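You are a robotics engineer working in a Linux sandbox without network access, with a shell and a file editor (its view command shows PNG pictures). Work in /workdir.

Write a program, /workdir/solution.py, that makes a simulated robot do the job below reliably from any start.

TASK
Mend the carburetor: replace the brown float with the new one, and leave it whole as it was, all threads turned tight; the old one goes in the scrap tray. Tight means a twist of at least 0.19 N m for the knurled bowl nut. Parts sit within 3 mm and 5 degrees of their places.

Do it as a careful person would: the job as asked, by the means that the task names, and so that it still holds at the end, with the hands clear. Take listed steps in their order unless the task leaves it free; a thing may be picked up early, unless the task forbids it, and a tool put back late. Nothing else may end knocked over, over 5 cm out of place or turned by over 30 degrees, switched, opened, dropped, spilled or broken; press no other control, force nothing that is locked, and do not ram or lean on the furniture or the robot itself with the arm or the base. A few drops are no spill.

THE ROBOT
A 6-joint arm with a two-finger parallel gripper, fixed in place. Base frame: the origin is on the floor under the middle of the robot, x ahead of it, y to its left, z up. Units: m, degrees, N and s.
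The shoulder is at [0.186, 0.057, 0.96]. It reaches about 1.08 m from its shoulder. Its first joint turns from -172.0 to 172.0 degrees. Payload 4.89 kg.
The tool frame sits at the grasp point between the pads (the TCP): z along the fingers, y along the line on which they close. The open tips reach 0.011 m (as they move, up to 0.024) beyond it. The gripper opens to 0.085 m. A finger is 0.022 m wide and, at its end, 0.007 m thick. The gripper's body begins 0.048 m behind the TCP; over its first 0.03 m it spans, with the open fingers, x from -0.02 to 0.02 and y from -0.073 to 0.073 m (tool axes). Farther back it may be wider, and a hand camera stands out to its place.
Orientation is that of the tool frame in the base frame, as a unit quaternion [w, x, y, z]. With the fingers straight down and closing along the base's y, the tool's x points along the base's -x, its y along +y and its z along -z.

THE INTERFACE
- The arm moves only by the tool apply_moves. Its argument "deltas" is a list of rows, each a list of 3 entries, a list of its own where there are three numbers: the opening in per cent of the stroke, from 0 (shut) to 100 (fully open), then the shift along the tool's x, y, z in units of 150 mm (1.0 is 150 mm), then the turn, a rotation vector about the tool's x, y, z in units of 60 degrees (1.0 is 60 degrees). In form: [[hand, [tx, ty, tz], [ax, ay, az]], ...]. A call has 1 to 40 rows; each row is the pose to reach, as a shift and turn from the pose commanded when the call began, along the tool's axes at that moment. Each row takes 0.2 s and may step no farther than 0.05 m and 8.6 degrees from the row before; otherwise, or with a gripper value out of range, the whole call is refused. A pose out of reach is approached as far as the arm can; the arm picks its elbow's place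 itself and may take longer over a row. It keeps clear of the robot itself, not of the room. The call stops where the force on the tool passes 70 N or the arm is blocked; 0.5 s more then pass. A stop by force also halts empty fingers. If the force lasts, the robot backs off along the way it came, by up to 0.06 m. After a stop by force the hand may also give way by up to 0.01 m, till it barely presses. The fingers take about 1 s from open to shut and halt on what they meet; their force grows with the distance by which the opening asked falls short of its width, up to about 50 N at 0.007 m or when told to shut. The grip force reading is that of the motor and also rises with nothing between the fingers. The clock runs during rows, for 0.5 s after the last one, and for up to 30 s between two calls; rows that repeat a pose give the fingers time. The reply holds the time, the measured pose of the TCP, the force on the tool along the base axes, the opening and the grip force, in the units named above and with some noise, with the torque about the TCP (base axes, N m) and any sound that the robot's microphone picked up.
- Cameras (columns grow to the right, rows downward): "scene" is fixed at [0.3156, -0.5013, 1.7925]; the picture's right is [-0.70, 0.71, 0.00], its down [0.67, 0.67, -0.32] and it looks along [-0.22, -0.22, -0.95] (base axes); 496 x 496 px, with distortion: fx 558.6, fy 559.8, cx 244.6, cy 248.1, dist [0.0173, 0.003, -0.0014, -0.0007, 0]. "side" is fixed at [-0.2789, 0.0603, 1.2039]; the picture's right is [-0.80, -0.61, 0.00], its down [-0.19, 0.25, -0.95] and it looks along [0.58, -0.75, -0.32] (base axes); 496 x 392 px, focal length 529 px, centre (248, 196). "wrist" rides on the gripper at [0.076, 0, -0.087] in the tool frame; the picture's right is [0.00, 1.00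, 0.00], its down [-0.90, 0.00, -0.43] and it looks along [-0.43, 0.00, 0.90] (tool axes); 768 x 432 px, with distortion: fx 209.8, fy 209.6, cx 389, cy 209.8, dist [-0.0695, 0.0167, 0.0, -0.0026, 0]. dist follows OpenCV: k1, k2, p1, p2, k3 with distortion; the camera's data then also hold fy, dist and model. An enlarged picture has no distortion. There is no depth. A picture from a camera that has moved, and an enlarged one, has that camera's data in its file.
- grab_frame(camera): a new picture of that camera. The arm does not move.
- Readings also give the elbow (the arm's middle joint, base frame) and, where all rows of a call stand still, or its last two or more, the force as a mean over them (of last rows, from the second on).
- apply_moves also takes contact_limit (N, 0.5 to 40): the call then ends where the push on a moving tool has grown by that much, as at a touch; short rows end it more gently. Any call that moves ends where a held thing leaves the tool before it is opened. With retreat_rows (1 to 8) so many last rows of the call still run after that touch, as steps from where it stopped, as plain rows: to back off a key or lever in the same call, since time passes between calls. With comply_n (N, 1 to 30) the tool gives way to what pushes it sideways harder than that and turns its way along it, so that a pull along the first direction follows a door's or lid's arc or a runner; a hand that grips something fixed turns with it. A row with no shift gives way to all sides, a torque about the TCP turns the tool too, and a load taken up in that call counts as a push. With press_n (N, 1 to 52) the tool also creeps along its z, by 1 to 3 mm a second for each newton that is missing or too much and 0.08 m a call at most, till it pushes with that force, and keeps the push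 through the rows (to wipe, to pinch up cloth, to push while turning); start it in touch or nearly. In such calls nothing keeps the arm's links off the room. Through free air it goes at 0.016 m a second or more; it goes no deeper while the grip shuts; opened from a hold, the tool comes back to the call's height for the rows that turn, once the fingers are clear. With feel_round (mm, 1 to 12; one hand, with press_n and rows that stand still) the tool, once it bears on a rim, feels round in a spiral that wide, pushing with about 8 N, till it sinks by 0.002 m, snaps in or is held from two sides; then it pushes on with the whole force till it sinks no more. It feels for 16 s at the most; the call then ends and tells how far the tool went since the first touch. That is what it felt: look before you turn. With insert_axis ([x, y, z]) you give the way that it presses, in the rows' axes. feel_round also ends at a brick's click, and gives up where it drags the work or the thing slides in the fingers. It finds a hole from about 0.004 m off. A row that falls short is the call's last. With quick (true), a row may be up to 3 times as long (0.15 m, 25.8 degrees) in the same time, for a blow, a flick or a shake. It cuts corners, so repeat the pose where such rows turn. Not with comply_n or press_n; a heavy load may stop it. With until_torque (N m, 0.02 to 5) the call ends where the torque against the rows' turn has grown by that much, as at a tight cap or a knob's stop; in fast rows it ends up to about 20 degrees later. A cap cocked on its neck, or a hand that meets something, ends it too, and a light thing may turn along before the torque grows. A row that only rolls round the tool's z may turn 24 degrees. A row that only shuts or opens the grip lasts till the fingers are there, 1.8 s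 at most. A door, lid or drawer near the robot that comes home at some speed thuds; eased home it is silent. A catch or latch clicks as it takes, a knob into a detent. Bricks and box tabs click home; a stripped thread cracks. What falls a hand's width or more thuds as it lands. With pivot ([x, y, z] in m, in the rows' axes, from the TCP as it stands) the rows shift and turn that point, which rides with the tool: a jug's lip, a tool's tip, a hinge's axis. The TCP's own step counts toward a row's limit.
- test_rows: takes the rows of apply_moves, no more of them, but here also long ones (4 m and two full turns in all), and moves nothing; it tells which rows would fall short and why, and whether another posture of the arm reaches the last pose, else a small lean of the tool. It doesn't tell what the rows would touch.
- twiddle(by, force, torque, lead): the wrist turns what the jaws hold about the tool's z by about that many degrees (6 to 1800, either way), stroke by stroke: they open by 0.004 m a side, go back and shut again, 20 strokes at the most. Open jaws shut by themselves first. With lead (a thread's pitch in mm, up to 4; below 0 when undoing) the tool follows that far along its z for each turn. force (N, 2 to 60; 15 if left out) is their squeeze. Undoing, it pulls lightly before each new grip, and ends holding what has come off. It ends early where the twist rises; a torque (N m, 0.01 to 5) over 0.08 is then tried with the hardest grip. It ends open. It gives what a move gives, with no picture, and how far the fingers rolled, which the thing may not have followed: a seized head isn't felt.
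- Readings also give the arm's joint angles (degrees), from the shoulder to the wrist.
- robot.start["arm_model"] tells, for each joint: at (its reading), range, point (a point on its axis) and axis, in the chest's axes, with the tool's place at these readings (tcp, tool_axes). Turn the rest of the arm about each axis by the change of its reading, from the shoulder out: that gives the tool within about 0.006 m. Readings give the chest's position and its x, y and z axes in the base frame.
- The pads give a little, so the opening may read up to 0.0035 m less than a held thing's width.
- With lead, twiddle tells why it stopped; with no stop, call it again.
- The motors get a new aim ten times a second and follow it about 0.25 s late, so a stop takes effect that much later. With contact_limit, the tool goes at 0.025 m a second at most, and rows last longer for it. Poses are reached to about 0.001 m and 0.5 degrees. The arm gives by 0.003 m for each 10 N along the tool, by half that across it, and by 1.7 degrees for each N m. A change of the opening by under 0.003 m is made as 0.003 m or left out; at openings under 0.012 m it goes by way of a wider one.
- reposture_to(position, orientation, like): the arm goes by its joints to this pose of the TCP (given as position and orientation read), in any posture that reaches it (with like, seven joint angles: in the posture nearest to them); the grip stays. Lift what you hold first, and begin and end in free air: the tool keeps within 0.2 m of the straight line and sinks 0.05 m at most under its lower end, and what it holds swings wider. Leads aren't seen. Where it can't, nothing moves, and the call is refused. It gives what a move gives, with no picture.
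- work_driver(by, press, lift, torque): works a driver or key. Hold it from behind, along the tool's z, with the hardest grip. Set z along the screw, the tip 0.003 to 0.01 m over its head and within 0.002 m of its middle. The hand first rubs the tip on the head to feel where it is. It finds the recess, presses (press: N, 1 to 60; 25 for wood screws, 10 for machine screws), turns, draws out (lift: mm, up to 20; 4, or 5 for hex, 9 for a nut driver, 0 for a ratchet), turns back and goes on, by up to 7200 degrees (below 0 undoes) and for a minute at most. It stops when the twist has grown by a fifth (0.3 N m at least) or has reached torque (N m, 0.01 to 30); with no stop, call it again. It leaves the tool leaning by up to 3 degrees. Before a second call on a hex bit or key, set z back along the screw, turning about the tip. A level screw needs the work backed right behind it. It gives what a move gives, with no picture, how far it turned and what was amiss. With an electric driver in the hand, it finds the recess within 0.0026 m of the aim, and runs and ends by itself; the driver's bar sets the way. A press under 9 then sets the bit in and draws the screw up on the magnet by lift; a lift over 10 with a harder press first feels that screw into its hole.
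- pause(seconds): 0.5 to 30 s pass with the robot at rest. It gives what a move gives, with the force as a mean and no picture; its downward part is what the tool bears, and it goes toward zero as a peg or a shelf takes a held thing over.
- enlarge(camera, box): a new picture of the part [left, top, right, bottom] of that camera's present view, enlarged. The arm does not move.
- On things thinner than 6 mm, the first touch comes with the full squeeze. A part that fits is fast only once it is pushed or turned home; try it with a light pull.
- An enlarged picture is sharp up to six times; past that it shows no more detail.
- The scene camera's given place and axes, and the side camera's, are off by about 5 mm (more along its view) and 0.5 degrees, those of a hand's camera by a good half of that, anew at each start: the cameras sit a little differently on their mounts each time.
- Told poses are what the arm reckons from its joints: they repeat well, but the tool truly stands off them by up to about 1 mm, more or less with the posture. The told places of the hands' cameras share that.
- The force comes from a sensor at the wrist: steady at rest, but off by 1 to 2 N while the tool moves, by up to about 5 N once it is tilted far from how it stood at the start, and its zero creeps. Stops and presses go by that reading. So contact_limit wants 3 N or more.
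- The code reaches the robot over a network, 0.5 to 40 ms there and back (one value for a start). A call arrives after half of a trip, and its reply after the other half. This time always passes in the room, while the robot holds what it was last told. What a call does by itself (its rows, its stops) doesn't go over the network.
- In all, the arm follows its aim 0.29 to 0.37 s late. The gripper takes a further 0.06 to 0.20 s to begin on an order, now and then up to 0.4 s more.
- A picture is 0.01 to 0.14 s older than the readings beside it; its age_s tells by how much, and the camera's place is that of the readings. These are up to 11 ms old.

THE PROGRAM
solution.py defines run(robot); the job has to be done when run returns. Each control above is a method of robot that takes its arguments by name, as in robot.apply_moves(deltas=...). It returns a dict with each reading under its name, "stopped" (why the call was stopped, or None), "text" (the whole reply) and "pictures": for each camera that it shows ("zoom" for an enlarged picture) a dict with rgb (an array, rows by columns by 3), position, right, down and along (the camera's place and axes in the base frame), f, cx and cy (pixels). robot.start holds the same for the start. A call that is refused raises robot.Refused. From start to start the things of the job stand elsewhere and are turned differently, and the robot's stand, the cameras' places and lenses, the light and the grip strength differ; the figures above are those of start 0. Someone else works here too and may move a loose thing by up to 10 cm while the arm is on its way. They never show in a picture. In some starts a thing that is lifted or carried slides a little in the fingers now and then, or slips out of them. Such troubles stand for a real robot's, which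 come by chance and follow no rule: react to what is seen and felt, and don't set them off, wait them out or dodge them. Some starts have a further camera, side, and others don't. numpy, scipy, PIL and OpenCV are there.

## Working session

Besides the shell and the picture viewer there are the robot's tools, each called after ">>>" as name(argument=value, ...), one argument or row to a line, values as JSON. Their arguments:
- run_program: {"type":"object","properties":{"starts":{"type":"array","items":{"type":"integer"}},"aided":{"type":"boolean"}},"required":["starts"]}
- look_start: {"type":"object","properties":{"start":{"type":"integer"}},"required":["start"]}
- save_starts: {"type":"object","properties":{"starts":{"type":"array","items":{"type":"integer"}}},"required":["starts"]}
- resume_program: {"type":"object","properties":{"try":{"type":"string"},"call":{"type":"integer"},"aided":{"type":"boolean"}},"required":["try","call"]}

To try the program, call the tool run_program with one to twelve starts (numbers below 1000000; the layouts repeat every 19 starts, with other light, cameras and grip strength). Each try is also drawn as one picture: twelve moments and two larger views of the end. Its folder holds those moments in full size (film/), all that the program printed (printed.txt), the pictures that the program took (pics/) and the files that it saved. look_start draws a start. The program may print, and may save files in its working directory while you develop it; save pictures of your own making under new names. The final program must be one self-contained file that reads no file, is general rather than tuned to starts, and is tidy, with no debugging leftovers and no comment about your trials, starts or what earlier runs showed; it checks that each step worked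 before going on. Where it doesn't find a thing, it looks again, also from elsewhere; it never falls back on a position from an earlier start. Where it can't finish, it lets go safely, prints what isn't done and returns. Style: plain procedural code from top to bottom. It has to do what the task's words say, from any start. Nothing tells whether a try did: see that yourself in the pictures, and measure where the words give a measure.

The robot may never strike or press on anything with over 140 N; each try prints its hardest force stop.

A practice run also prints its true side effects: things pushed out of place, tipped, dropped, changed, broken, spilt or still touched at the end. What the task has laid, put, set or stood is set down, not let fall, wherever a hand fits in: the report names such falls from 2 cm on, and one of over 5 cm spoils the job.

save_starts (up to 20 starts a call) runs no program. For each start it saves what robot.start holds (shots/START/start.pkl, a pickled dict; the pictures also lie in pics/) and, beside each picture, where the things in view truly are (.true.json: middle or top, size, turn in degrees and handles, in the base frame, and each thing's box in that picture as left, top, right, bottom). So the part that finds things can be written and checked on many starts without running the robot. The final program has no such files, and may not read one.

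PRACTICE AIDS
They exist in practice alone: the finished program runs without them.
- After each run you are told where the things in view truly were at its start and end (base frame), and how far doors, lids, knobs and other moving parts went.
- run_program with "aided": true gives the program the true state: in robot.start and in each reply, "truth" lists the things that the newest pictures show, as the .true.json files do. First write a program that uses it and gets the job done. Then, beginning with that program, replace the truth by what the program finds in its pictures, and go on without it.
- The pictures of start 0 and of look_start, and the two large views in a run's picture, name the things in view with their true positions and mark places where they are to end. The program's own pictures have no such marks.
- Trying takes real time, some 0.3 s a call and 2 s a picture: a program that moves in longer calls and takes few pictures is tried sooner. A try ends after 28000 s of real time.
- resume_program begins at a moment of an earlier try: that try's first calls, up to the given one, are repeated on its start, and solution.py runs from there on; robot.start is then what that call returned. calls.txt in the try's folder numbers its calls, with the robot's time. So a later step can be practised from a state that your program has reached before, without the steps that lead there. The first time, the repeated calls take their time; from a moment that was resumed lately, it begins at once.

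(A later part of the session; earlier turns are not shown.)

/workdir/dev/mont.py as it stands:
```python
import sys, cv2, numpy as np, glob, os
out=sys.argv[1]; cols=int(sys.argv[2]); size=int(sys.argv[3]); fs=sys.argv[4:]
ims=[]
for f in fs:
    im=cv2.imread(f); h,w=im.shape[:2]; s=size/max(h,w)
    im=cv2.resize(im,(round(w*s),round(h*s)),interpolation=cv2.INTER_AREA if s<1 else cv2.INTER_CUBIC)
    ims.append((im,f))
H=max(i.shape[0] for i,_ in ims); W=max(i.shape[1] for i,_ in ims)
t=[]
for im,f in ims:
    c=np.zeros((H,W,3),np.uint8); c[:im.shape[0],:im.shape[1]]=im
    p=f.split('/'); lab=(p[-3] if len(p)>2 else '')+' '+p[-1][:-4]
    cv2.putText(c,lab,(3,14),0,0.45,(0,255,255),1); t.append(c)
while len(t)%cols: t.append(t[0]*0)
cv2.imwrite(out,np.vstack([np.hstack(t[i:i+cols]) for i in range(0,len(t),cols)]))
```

View /tmp/m.png

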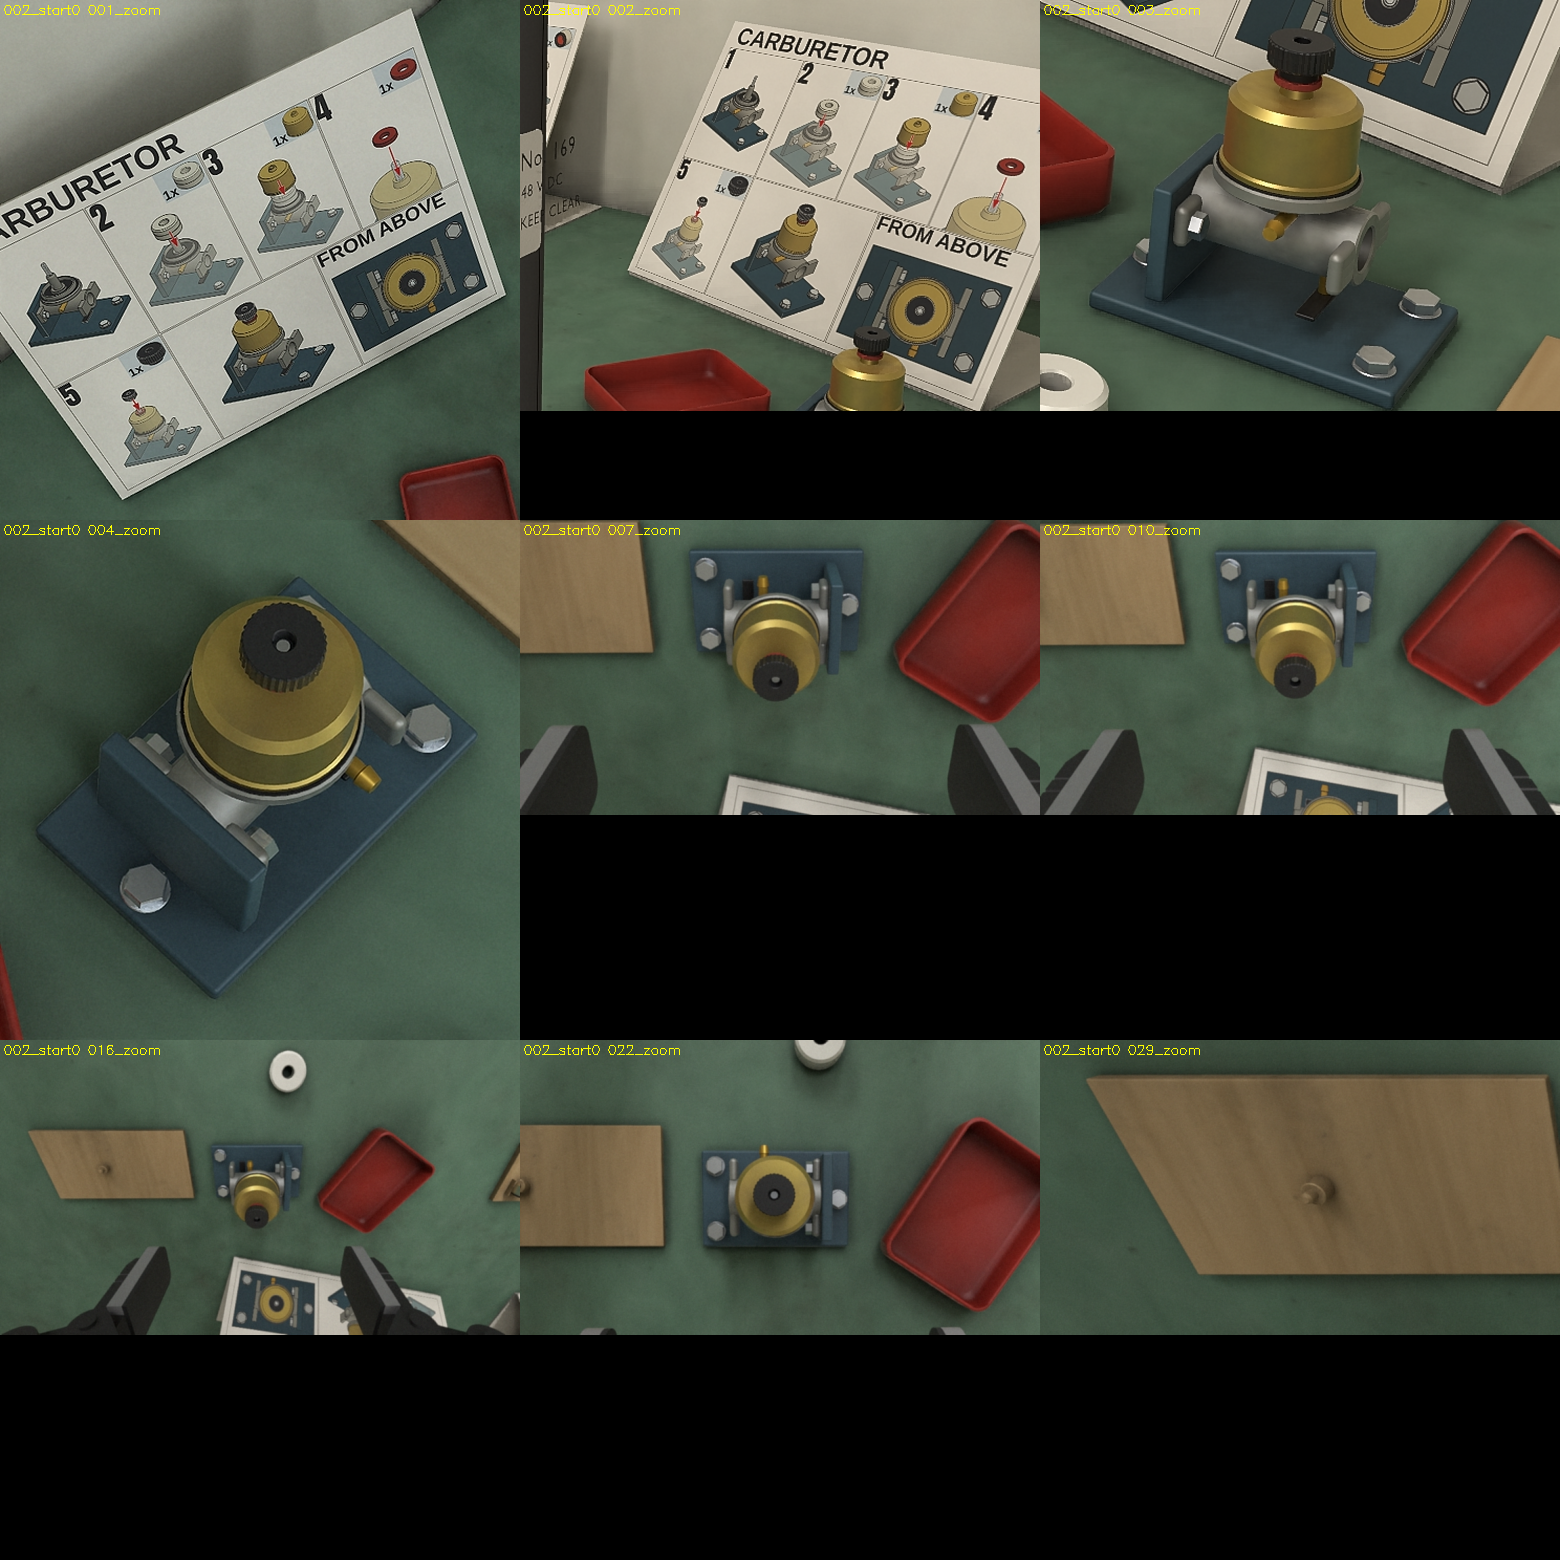

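```bash
cd /workdir && python3 dev/mont.py /tmp/m.png 5 400 $(for i in $(seq 0 18); do echo shots/$i/pics/000_side.png; done); python3 dev/mont.py /tmp/m2.png 4 500 $(for i in $(seq 0 18); do echo shots/$i/pics/000_wrist.png; done); for i in $(seq 0 18); do cat shots/$i/pics/000_side.json; echo; done
```

```text
{"position": [-0.2789, 0.0603, 1.2039], "right": [-0.795, -0.6066, 0.0], "down": [-0.1925, 0.2523, -0.9483], "along": [0.5753, -0.7539, -0.3174], "f": 529.2, "cx": 248.0, "cy": 196.0, "age_s": 0.046}
{"position": [0.5125, 0.5558, 1.2492], "right": [-0.9106, -0.4133, 0.0], "down": [-0.1628, 0.3586, -0.9192], "along": [0.38, -0.837, -0.3938], "f": 538.5, "cx": 248.0, "cy": 196.0, "age_s": 0.084}
{"position": [0.6227, 0.6227, 1.1494], "right": [-0.982, -0.1887, 0.0], "down": [-0.0503, 0.2618, -0.9638], "along": [0.1819, -0.9465, -0.2666], "f": 537.9, "cx": 248.0, "cy": 196.0, "age_s": 0.042}
{"position": [0.2417, 0.6213, 1.125], "right": [-0.7511, -0.6602, 0.0], "down": [-0.1628, 0.1851, -0.9691], "along": [0.6399, -0.7279, -0.2465], "f": 535.9, "cx": 248.0, "cy": 196.0, "age_s": 0.05}
{"position": [0.2413, 0.6485, 1.1106], "right": [-0.831, -0.5562, 0.0], "down": [-0.1172, 0.1752, -0.9775], "along": [0.5437, -0.8124, -0.2108], "f": 538.5, "cx": 248.0, "cy": 196.0, "age_s": 0.042}
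{"position": [0.1814, 0.5163, 1.2697], "right": [-0.7825, -0.6226, 0.0], "down": [-0.2305, 0.2897, -0.9289], "along": [0.5784, -0.7269, -0.3703], "f": 538.5, "cx": 248.0, "cy": 196.0, "age_s": 0.094}
{"position": [0.6127, -0.3254, 1.2343], "right": [-0.6252, 0.7805, 0.0], "down": [0.3055, 0.2448, -0.9202], "along": [-0.7182, -0.5753, -0.3915], "f": 483.5, "cx": 248.0, "cy": 196.0, "age_s": 0.016}
{"position": [0.6635, -0.3197, 1.1372], "right": [-0.4603, 0.8878, 0.0], "down": [0.2335, 0.1211, -0.9648], "along": [-0.8565, -0.444, -0.263], "f": 527.2, "cx": 248.0, "cy": 196.0, "age_s": 0.111}
{"position": [0.3144, -0.7841, 1.2955], "right": [0.7721, -0.6355, 0.0], "down": [-0.2557, -0.3106, -0.9155], "along": [0.5818, 0.7068, -0.4023], "f": 456.4, "cx": 248.0, "cy": 196.0, "age_s": 0.114}
{"position": [0.6603, 0.8436, 1.1488], "right": [-0.976, -0.2176, 0.0], "down": [-0.0608, 0.2725, -0.9602], "along": [0.2089, -0.9372, -0.2792], "f": 520.6, "cx": 248.0, "cy": 196.0, "age_s": 0.03}
{"position": [0.4512, 0.7091, 1.0883], "right": [-0.9337, -0.3581, 0.0], "down": [-0.0741, 0.1933, -0.9783], "along": [0.3503, -0.9135, -0.207], "f": 538.4, "cx": 248.0, "cy": 196.0, "age_s": 0.025}
{"position": [0.6696, 0.7535, 1.2941], "right": [-0.9686, -0.2485, 0.0], "down": [-0.1076, 0.4194, -0.9014], "along": [0.224, -0.8731, -0.433], "f": 516.3, "cx": 248.0, "cy": 196.0, "age_s": 0.076}
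{"position": [0.2899, 0.6706, 1.0735], "right": [-0.8423, -0.539, 0.0], "down": [-0.1021, 0.1596, -0.9819], "along": [0.5292, -0.8271, -0.1895], "f": 538.2, "cx": 248.0, "cy": 196.0, "age_s": 0.026}
{"position": [0.3641, 0.7973, 1.1033], "right": [-0.928, -0.3725, 0.0], "down": [-0.0698, 0.1739, -0.9823], "along": [0.3659, -0.9116, -0.1874], "f": 538.5, "cx": 248.0, "cy": 196.0, "age_s": 0.095}
{"position": [0.699, -0.5458, 1.2936], "right": [-0.3739, 0.9275, 0.0], "down": [0.4303, 0.1734, -0.8859], "along": [-0.8216, -0.3312, -0.4639], "f": 444.3, "cx": 248.0, "cy": 196.0, "age_s": 0.03}
{"position": [0.25, 0.6176, 1.1123], "right": [-0.86, -0.5103, 0.0], "down": [-0.1048, 0.1766, -0.9787], "along": [0.4994, -0.8417, -0.2053], "f": 538.5, "cx": 248.0, "cy": 196.0, "age_s": 0.05}
{"position": [0.2182, 0.4797, 1.2918], "right": [-0.7495, -0.662, 0.0], "down": [-0.296, 0.3351, -0.8945], "along": [0.5922, -0.6704, -0.4472], "f": 538.5, "cx": 248.0, "cy": 196.0, "age_s": 0.045}
{"position": [0.3389, 0.6413, 1.0866], "right": [-0.8146, -0.58, 0.0], "down": [-0.11, 0.1545, -0.9819], "along": [0.5695, -0.7998, -0.1897], "f": 538.5, "cx": 248.0, "cy": 196.0, "age_s": 0.04}
{"position": [0.4067, 0.7052, 1.1242], "right": [-0.8485, -0.5291, 0.0], "down": [-0.1234, 0.1978, -0.9724], "along": [0.5146, -0.8252, -0.2331], "f": 484.6, "cx": 248.0, "cy": 196.0, "age_s": 0.023}
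```

View /tmp/m.png

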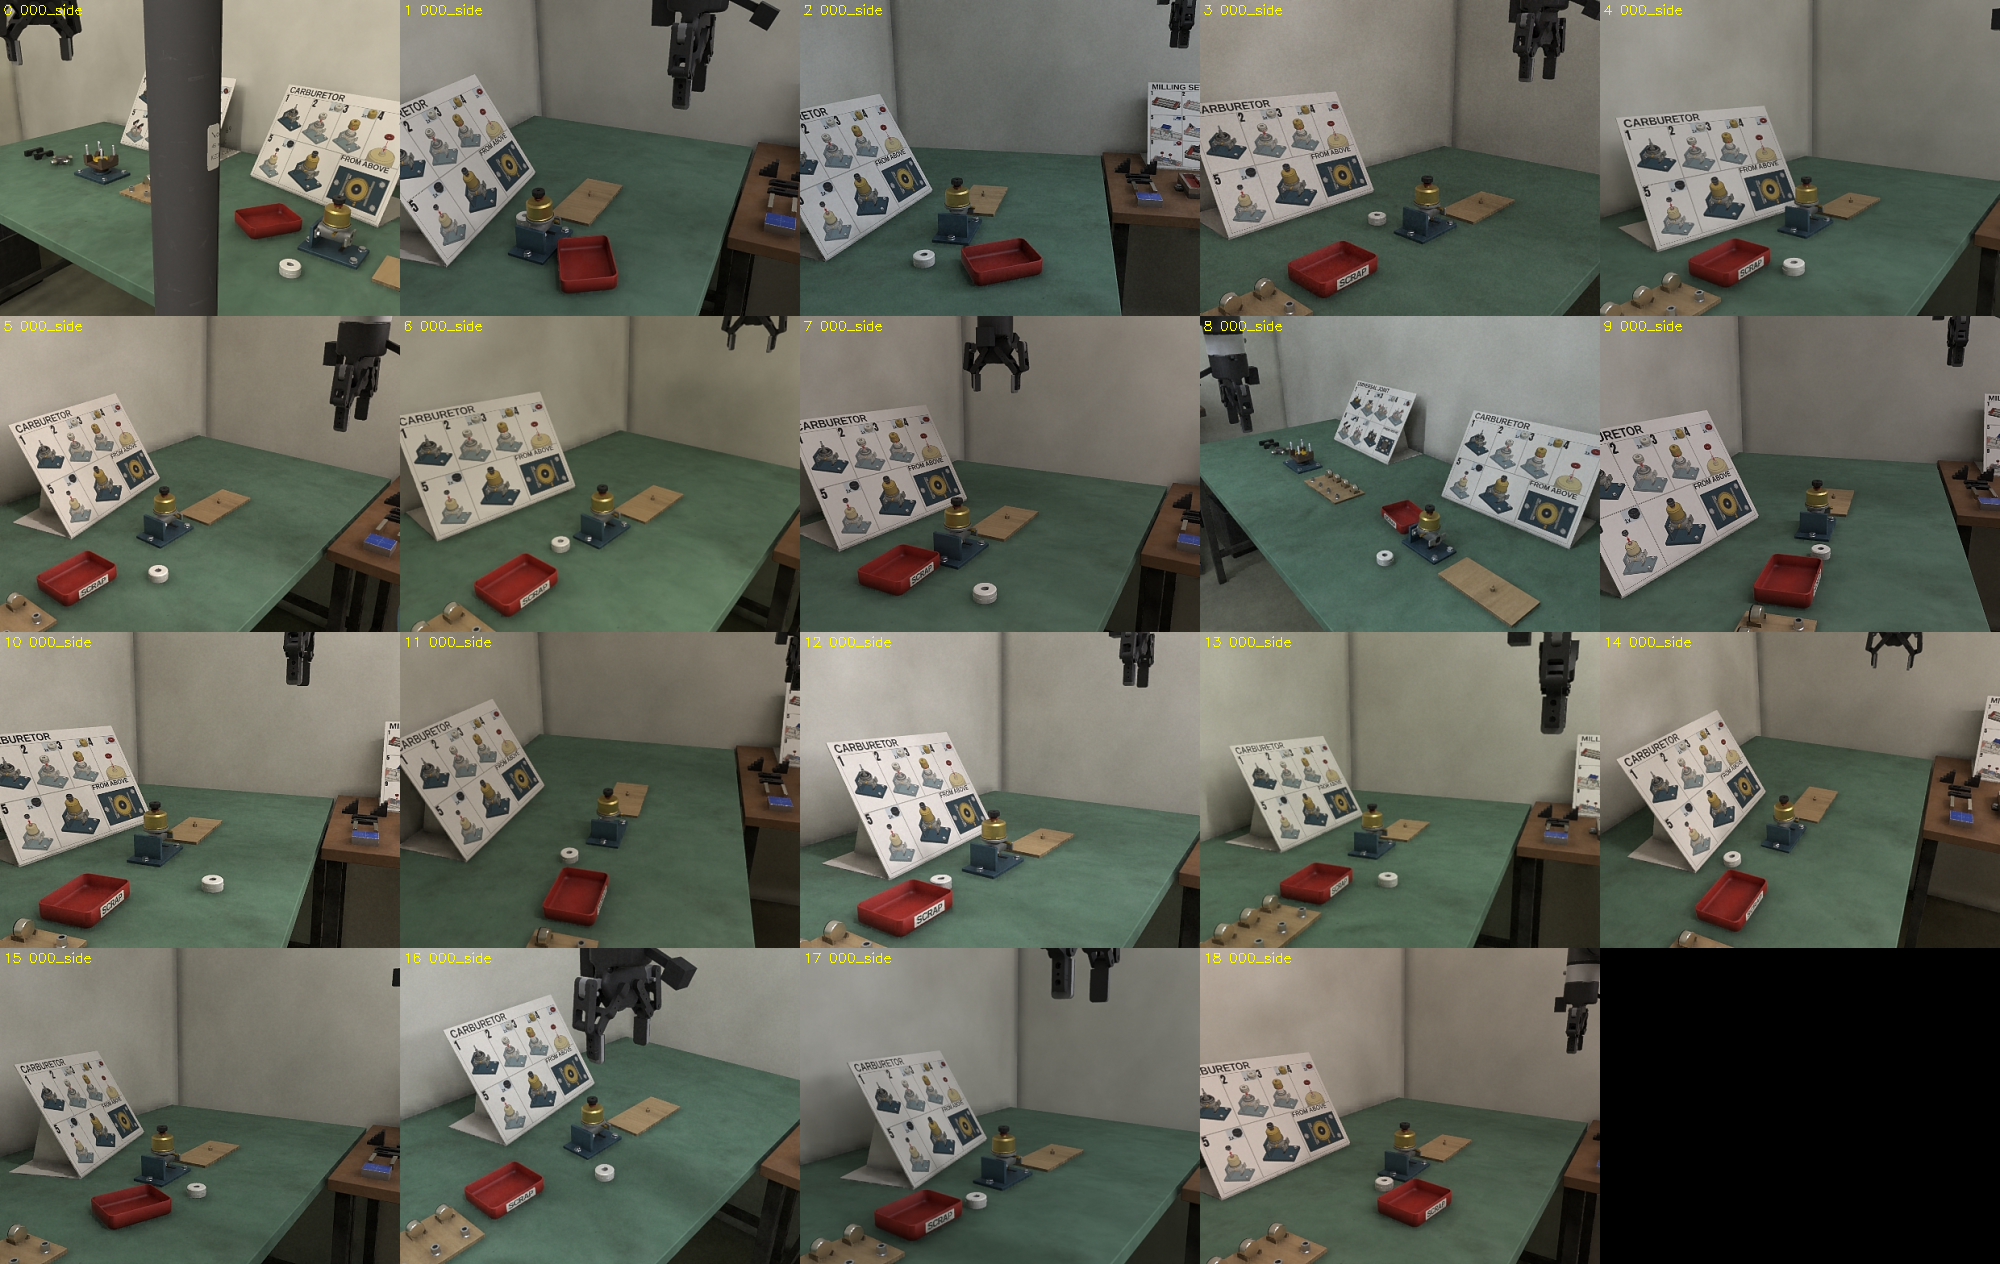

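View /tmp/m2.png

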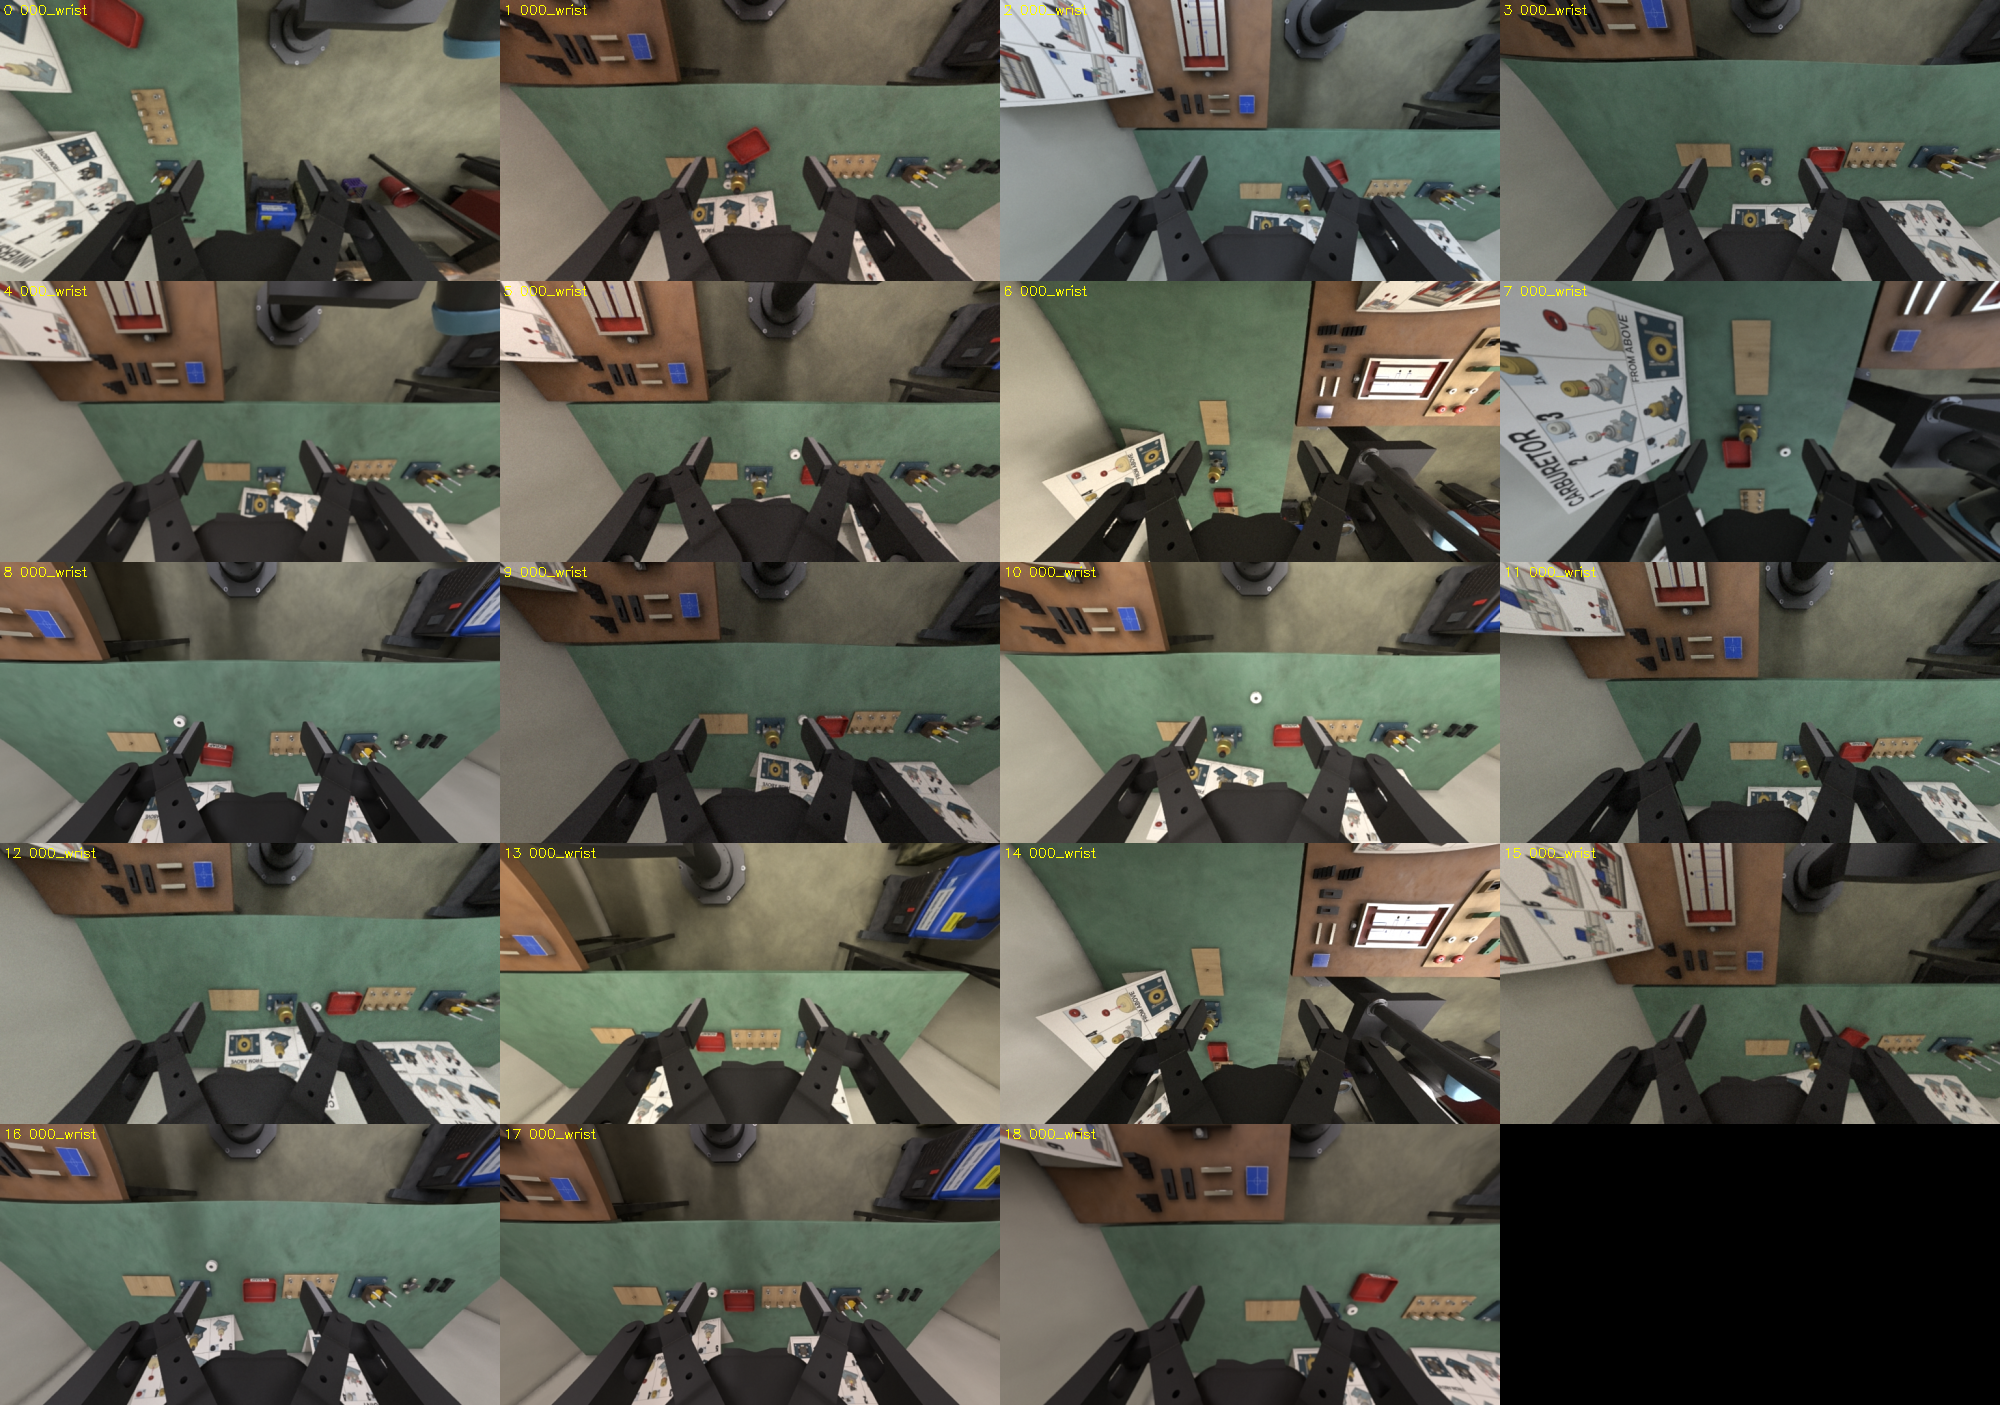

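```bash
cd /workdir && cat > dev/base.py <<'E'
import numpy as np, cv2
from scipy.spatial.transform import Rotation as Rot
np.set_printoptions(precision=4, suppress=True, linewidth=200)

S = {}

def quat_R(q):
    return Rot.from_quat([q[1], q[2], q[3], q[0]]).as_matrix()

def down_R(yaw, tilt=0.0):
    return Rot.from_euler('z', yaw, degrees=True).as_matrix() @ Rot.from_euler('y', -tilt, degrees=True).as_matrix() @ np.diag([-1.0, 1, -1])

def init(robot, g=None):
    S['robot'] = robot
    note(robot.start)
    S['g'] = 100.0 * min(1, robot.start['finger_gap'] / 0.085) if g is None else g

def note(r):
    if 'position' in r:
        S['p'] = np.array(r['position'], float)
        S['R'] = quat_R(r['orientation'])
        S['last'] = r

def show(tag, r):
    note(r)
    skip = ('chest', 'elbow', 'joints allow')
    print(tag, '|', '; '.join(l for l in r['text'].split('\n') if not l.startswith(skip)), '| stopped:', r['stopped'])
    return r

def rows_to(p, R, g, step=0.04, astep=8.0, hold=0):
    d = S['R'].T @ (np.array(p) - S['p'])
    rv = Rot.from_matrix(S['R'].T @ R).as_rotvec(degrees=True)
    n = int(max(1, np.ceil(np.linalg.norm(d) / step), np.ceil(np.linalg.norm(rv) / astep)))
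    rows = [[float(g), (d * k / n / 0.15).tolist(), (rv * k / n / 60).tolist()] for k in range(1, n + 1)]
    return rows + [rows[-1]] * hold

def move(p=None, R=None, g=None, step=0.04, astep=8.0, hold=0, tag='move', **kw):
    p = S['p'] if p is None else np.array(p, float)
    R = S['R'] if R is None else R
    g = S['g'] if g is None else g
    rows = rows_to(p, R, g, step, astep, hold)
    r = S['robot'].apply_moves(deltas=rows, **kw)
    S['g'] = g
    return show(tag, r)

def grip(gap, hold=1):
    g = float(np.clip(gap / 0.085 * 100, 0, 100))
    r = S['robot'].apply_moves(deltas=[[g, [0, 0, 0], [0, 0, 0]]] * (1 + hold))
    S['g'] = g
    return show('grip', r)

def project(pic, P):
    P = np.atleast_2d(P) - pic['position']
    z = P @ pic['along']; x = P @ pic['right'] / z; y = P @ pic['down'] / z
    if 'dist' in pic:
        k1, k2, p1, p2, k3 = pic['dist']
        r2 = x * x + y * y
        s = 1 + k1 * r2 + k2 * r2 ** 2 + k3 * r2 ** 3
        x, y = x * s + 2 * p1 * x * y + p2 * (r2 + 2 * x * x), y * s + p1 * (r2 + 2 * y * y) + 2 * p2 * x * y
    return np.stack([pic['cx'] + pic['f'] * x, pic['cy'] + pic.get('fy', pic['f']) * y], 1)

def cam_now(cam):
    pic = dict(S['robot'].start['pictures'][cam]) if 'pictures' in S['robot'].start and cam in S['robot'].start['pictures'] else None
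    if pic is None:
        pic = S.setdefault('cam_' + cam, None) or S['robot'].grab_frame(camera=cam)['pictures'][cam]
        S['cam_' + cam] = pic
        pic = dict(pic)
    if cam == 'wrist':
        R = S['R']
        pic['position'] = S['p'] + R @ [0.076, 0, -0.087]
        pic['right'] = R[:, 1]; pic['down'] = R @ [-0.9026, 0, -0.4305]; pic['along'] = R @ [-0.4305, 0, 0.9026]
    return pic

def zoom_at(cam, P, mag=6):
    robot = S['robot']
    pic = cam_now(cam)
    u, v = project(pic, np.array(P, float))[0]
    h, w = pic['rgb'].shape[:2]
    hw, hh = w / mag / 2, h / mag / 2
    u = min(max(u, hw), w - hw); v = min(max(v, hh), h - hh)
    r = robot.enlarge(camera=cam, box=[int(u - hw), int(v - hh), int(u + hw), int(v + hh)])
    S['truth'] = r.get('truth')
    return r['pictures']['zoom']

def tr(r=None):
    for t in (S.get('truth') if r is None else r.get('truth')) or []:
        if any(k in t['name'] for k in ('float', 'bowl', 'washer', 'carb')): print('    ', t)
E
cat > dev/e2.py <<'E'
def run(robot):
    init(robot)
    C = np.array([0.775,-0.07,0.0])
    Z = np.array([0,0,1.0])
    R0 = down_R(0)
    print(robot.test_rows(deltas=[[100,[0,0,1],[0,0,0]],[100,[-5,0,1],[0,0,0]]]))
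    zoom_at('side', C+Z*0.83, 6)
    zoom_at('scene', [0.765,-0.285,0.75], 6)
    zoom_at('side', [0.765,-0.285,0.75], 6)
    move(C+Z*0.96, R0)
    zoom_at('wrist', C+Z*0.85, 6)
    move(C+Z*0.90, R0, g=50)
    zoom_at('wrist', C+Z*0.85, 4)
    move(C+Z*0.875, R0, step=0.01, contact_limit=5)
    zoom_at('wrist', C+Z*0.85, 4)
    zoom_at('side', C+Z*0.85, 6)
    grip(0.0)
    zoom_at('wrist', C+Z*0.85, 4)
    zoom_at('side', C+Z*0.85, 6)
    for i in range(4):
        r = show('twiddle', robot.twiddle(by=-720, lead=-1.0, force=30, torque=1.0))
        zoom_at('side', C+Z*0.85, 6); tr()
        if r['finger_gap'] < 0.027: break
    zoom_at('wrist', C+Z*0.85, 4)
E
cat dev/base.py dev/e2.py > solution.py
```

```text
(no output)
```

>>> run_program(
  starts=[3],
  aided=true,
)

```text
start 3: the program ran to its end; ended at 216 s after 23 calls; force stops 0; side effects: cb nut is still touched; picture: runs/003_start3/film.png
truly, at the start (base frame, m): new float middle [0.883, -0.028, 0.75], turned -57.0 degrees; float bowl middle [0.775, -0.07, 0.826], turned -90.0 degrees; knurled bowl nut middle [0.775, -0.07, 0.854], turned -90.0 degrees; scrap tray top [0.775, 0.19, 0.744], turned -90.0 degrees; carburetor parts board middle [0.765, -0.265, 0.752], turned -90.0 degrees
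truly, at the end (base frame, m): new float middle [0.883, -0.028, 0.75], turned -57.0 degrees; float bowl middle [0.775, -0.07, 0.826], turned -90.0 degrees; red sealing washer middle [0.775, -0.07, 0.845], turned -90.0 degrees; knurled bowl nut middle [0.775, -0.07, 0.866], turned 37.0 degrees; scrap tray top [0.775, 0.19, 0.744], turned -90.0 degrees; carburetor parts board middle [0.765, -0.265, 0.752], turned -90.0 degrees; scrap tray middle [0.775, 0.19, 0.755], turned -90.0 degrees; carburetor leaflet middle [1.138, 0.033, 0.873], turned -90.0 degrees; bearing cup middle [0.797, 0.311, 0.761], turned -90.0 degrees; tall flange nut middle [0.731, 0.311, 0.754], turned -90.0 degrees
entation: [0.004, 0.002, 1.0, 0.009]; wrist_force: [0.2, -0.3, -0.1]; mean force: [0.11, -0.21, 0.03]; moment: [0.04, 0.03, 0.0]; finger_gap: 0.0376; gripper_force: 0.1; joint angles: [-16.8, 36.7, 0.0, 80.1, 116.9, 88.9, -16.6]; fingers rolled: -720.0; strokes: 6 | stopped: None
     {'name': 'new float', 'centre': [0.883, -0.028, 0.75], 'size': [0.04, 0.04, 0.02], 'yaw': -57.0, 'tilt': 0, 'foot_top_z': [0.74, 0.76]}
     {'name': 'float bowl', 'centre': [0.775, -0.07, 0.826], 'size': [0.052, 0.052, 0.036], 'yaw': -90.0, 'tilt': 0, 'foot_top_z': [0.808, 0.844]}
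     {'name': 'red sealing washer', 'centre': [0.775, -0.07, 0.845], 'size': [0.018, 0.018, 0.003], 'yaw': -90.0, 'tilt': 0, 'foot_top_z': [0.844, 0.847]}
     {'name': 'knurled bowl nut', 'centre': [0.775, -0.07, 0.86], 'size': [0.025, 0.025, 0.015], 'yaw': -93.0, 'tilt': 0, 'foot_top_z': [0.853, 0.868]}
     {'name': 'carburetor parts board', 'centre': [0.765, -0.265, 0.752], 'size': [0.2, 0.1, 0.024], 'yaw': -90.0, 'tilt': 0, 'foot_top_z': [0.74, 0.763]}
     {'name': 'carburetor leaflet', 'centre': [1.138, 0.033, 0.873], 'size': [0.42, 0.193, 0.265], 'yaw': -90.0, 'tilt': 0, 'foot_top_z': [0.74, 1.005]}
twiddle | clock: 216.3; position: [0.7746, -0.0706, 0.8879]; orientation: [-0.012, 0.905, -0.424, 0.0]; wrist_force: [0.3, 0.3, -0.3]; moment: [-0.05, 0.03, -0.01]; finger_gap: 0.0248; gripper_force: 42.0; joint angles: [-16.9, 36.4, 0.0, 79.7, 116.2, 88.7, -146.7]; fingers rolled: -130.0; strokes: 2; stopped: it has come off its thread and is still held | stopped: it has come off its thread and is still held
     {'name': 'new float', 'centre': [0.883, -0.028, 0.75], 'size': [0.04, 0.04, 0.02], 'yaw': -57.0, 'tilt': 0, 'foot_top_z': [0.74, 0.76]}
     {'name': 'float bowl', 'centre': [0.775, -0.07, 0.826], 'size': [0.052, 0.052, 0.036], 'yaw': -90.0, 'tilt': 0, 'foot_top_z': [0.808, 0.844]}
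     {'name': 'red sealing washer', 'centre': [0.775, -0.07, 0.845], 'size': [0.018, 0.018, 0.003], 'yaw': -90.0, 'tilt': 0, 'foot_top_z': [0.844, 0.847]}
     {'name': 'knurled bowl nut', 'centre': [0.775, -0.07, 0.866], 'size': [0.025, 0.025, 0.015], 'yaw': 37.0, 'tilt': 2, 'foot_top_z': [0.858, 0.874]}
     {'name': 'carburetor parts board', 'centre': [0.765, -0.265, 0.752], 'size': [0.2, 0.1, 0.024], 'yaw': -90.0, 'tilt': 0, 'foot_top_z': [0.74, 0.763]}
     {'name': 'carburetor leaflet', 'centre': [1.138, 0.033, 0.873], 'size': [0.42, 0.193, 0.265], 'yaw': -90.0, 'tilt': 0, 'foot_top_z': [0.74, 1.005]}
```

```bash
cd /workdir && grep -v "^    " runs/003_start3/printed.txt | cut -c1-700; cat runs/003_start3/calls.txt; python3 dev/mont.py /tmp/m.png 4 480 runs/003_start3/pics/*zoom.png
```

```text
{'stopped': None, 'text': 'would fall short: row 2 (row 2: joint 3 at its end (1 is at the shoulder); short by 0.35 m and 0.0 degrees; no clear posture reaches the last pose from here)', 'would fall short': 'row 2 (row 2: joint 3 at its end (1 is at the shoulder); short by 0.35 m and 0.0 degrees; no clear posture reaches the last pose from here)', 'truth': [{'name': 'new float', 'centre': [0.883, -0.028, 0.75], 'size': [0.04, 0.04, 0.02], 'yaw': -57.0, 'tilt': 0, 'foot_top_z': [0.74, 0.76]}, {'name': 'float bowl', 'centre': [0.775, -0.07, 0.826], 'size': [0.052, 0.052, 0.036], 'yaw': -90.0, 'tilt': 0, 'foot_top_z': [0.808, 0.844]}, {'name': 'knurled bowl nut', 'centre': [0.775, -0.07, 0.854]
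move | clock: 2.2; position: [0.7752, -0.0699, 0.96]; orientation: [-0.001, 0.0, 1.0, 0.0]; wrist_force: [0.3, -0.5, 0.8]; moment: [0.06, 0.03, -0.01]; finger_gap: 0.0852; gripper_force: 0.1; joint angles: [-16.3, 33.0, 0.0, 73.9, 106.8, 90.1, -16.3] | stopped: None
move | clock: 3.9; position: [0.7745, -0.0699, 0.9005]; orientation: [0.0, 0.0, 1.0, 0.0]; wrist_force: [0.3, 0.0, -0.4]; moment: [0.0, 0.03, 0.01]; finger_gap: 0.0424; gripper_force: 0.1; joint angles: [-16.3, 35.7, 0.0, 78.7, 114.5, 90.0, -16.3] | stopped: None
move | clock: 5.6; position: [0.7756, -0.07, 0.8749]; orientation: [0.0, 0.0, 1.0, 0.0]; wrist_force: [-0.1, -0.2, -0.1]; moment: [0.01, -0.02, 0.01]; finger_gap: 0.0424; gripper_force: 0.1; joint angles: [-16.3, 37.4, 0.0, 80.0, 117.5, 90.0, -16.3] | stopped: None
grip | clock: 7.3; position: [0.7756, -0.07, 0.8745]; orientation: [0.0, 0.0, 1.0, 0.0]; wrist_force: [-0.2, -0.5, 0.4]; mean force: [-0.09, -0.17, 0.24]; moment: [0.0, -0.01, 0.02]; finger_gap: 0.0248; gripper_force: 41.5; joint angles: [-16.3, 37.4, 0.0, 80.1, 117.5, 90.0, -16.3] | stopped: None
twiddle | clock: 73.0; position: [0.7747, -0.0701, 0.8773]; orientation: [0.006, 0.001, 1.0, 0.001]; wrist_force: [0.0, 0.1, 0.2]; mean force: [0.11, 0.03, 0.19]; moment: [-0.02, 0.0, 0.0]; finger_gap: 0.0376; gripper_force: 0.0; joint angles: [-16.4, 36.9, 0.0, 80.7, 118.2, 89.7, -16.3]; fingers rolled: -720.0; strokes: 6 | stopped: None
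twiddle | clock: 140.1; position: [0.7752, -0.0704, 0.8801]; orientation: [0.006, 0.0, 1.0, 0.006]; wrist_force: [-0.2, 0.3, -0.2]; mean force: [-0.09, 0.37, -0.09]; moment: [-0.04, -0.03, -0.01]; finger_gap: 0.0376; gripper_force: 0.1; joint angles: [-16.7, 36.8, 0.0, 80.3, 117.6, 89.1, -16.6]; fingers rolled: -720.0; strokes: 6 | stopped: None
twiddle | clock: 207.5; position: [0.7748, -0.0706, 0.8822]; orientation: [0.004, 0.002, 1.0, 0.009]; wrist_force: [0.2, -0.3, -0.1]; mean force: [0.11, -0.21, 0.03]; moment: [0.04, 0.03, 0.0]; finger_gap: 0.0376; gripper_force: 0.1; joint angles: [-16.8, 36.7, 0.0, 80.1, 116.9, 88.9, -16.6]; fingers rolled: -720.0; strokes: 6 | stopped: None
twiddle | clock: 216.3; position: [0.7746, -0.0706, 0.8879]; orientation: [-0.012, 0.905, -0.424, 0.0]; wrist_force: [0.3, 0.3, -0.3]; moment: [-0.05, 0.03, -0.01]; finger_gap: 0.0248; gripper_force: 42.0; joint angles: [-16.9, 36.4, 0.0, 79.7, 116.2, 88.7, -146.7]; fingers rolled: -130.0; strokes: 2; stopped: it has come off its thread and is still held | stopped: it has come off its thread and is still held
1 0.1 s test_rows
2 0.1 s enlarge
3 0.1 s enlarge
4 0.2 s enlarge
5 2.2 s apply_moves
6 2.2 s enlarge
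7 3.9 s apply_moves
8 3.9 s enlarge
9 5.6 s apply_moves
10 5.6 s enlarge
11 5.7 s enlarge
12 7.3 s apply_moves
13 7.3 s enlarge
14 7.4 s enlarge
15 73.0 s twiddle
16 73.1 s enlarge
17 140.1 s twiddle
18 140.2 s enlarge
19 207.5 s twiddle
20 207.6 s enlarge
21 216.3 s twiddle
22 216.3 s enlarge
23 216.3 s enlarge
```

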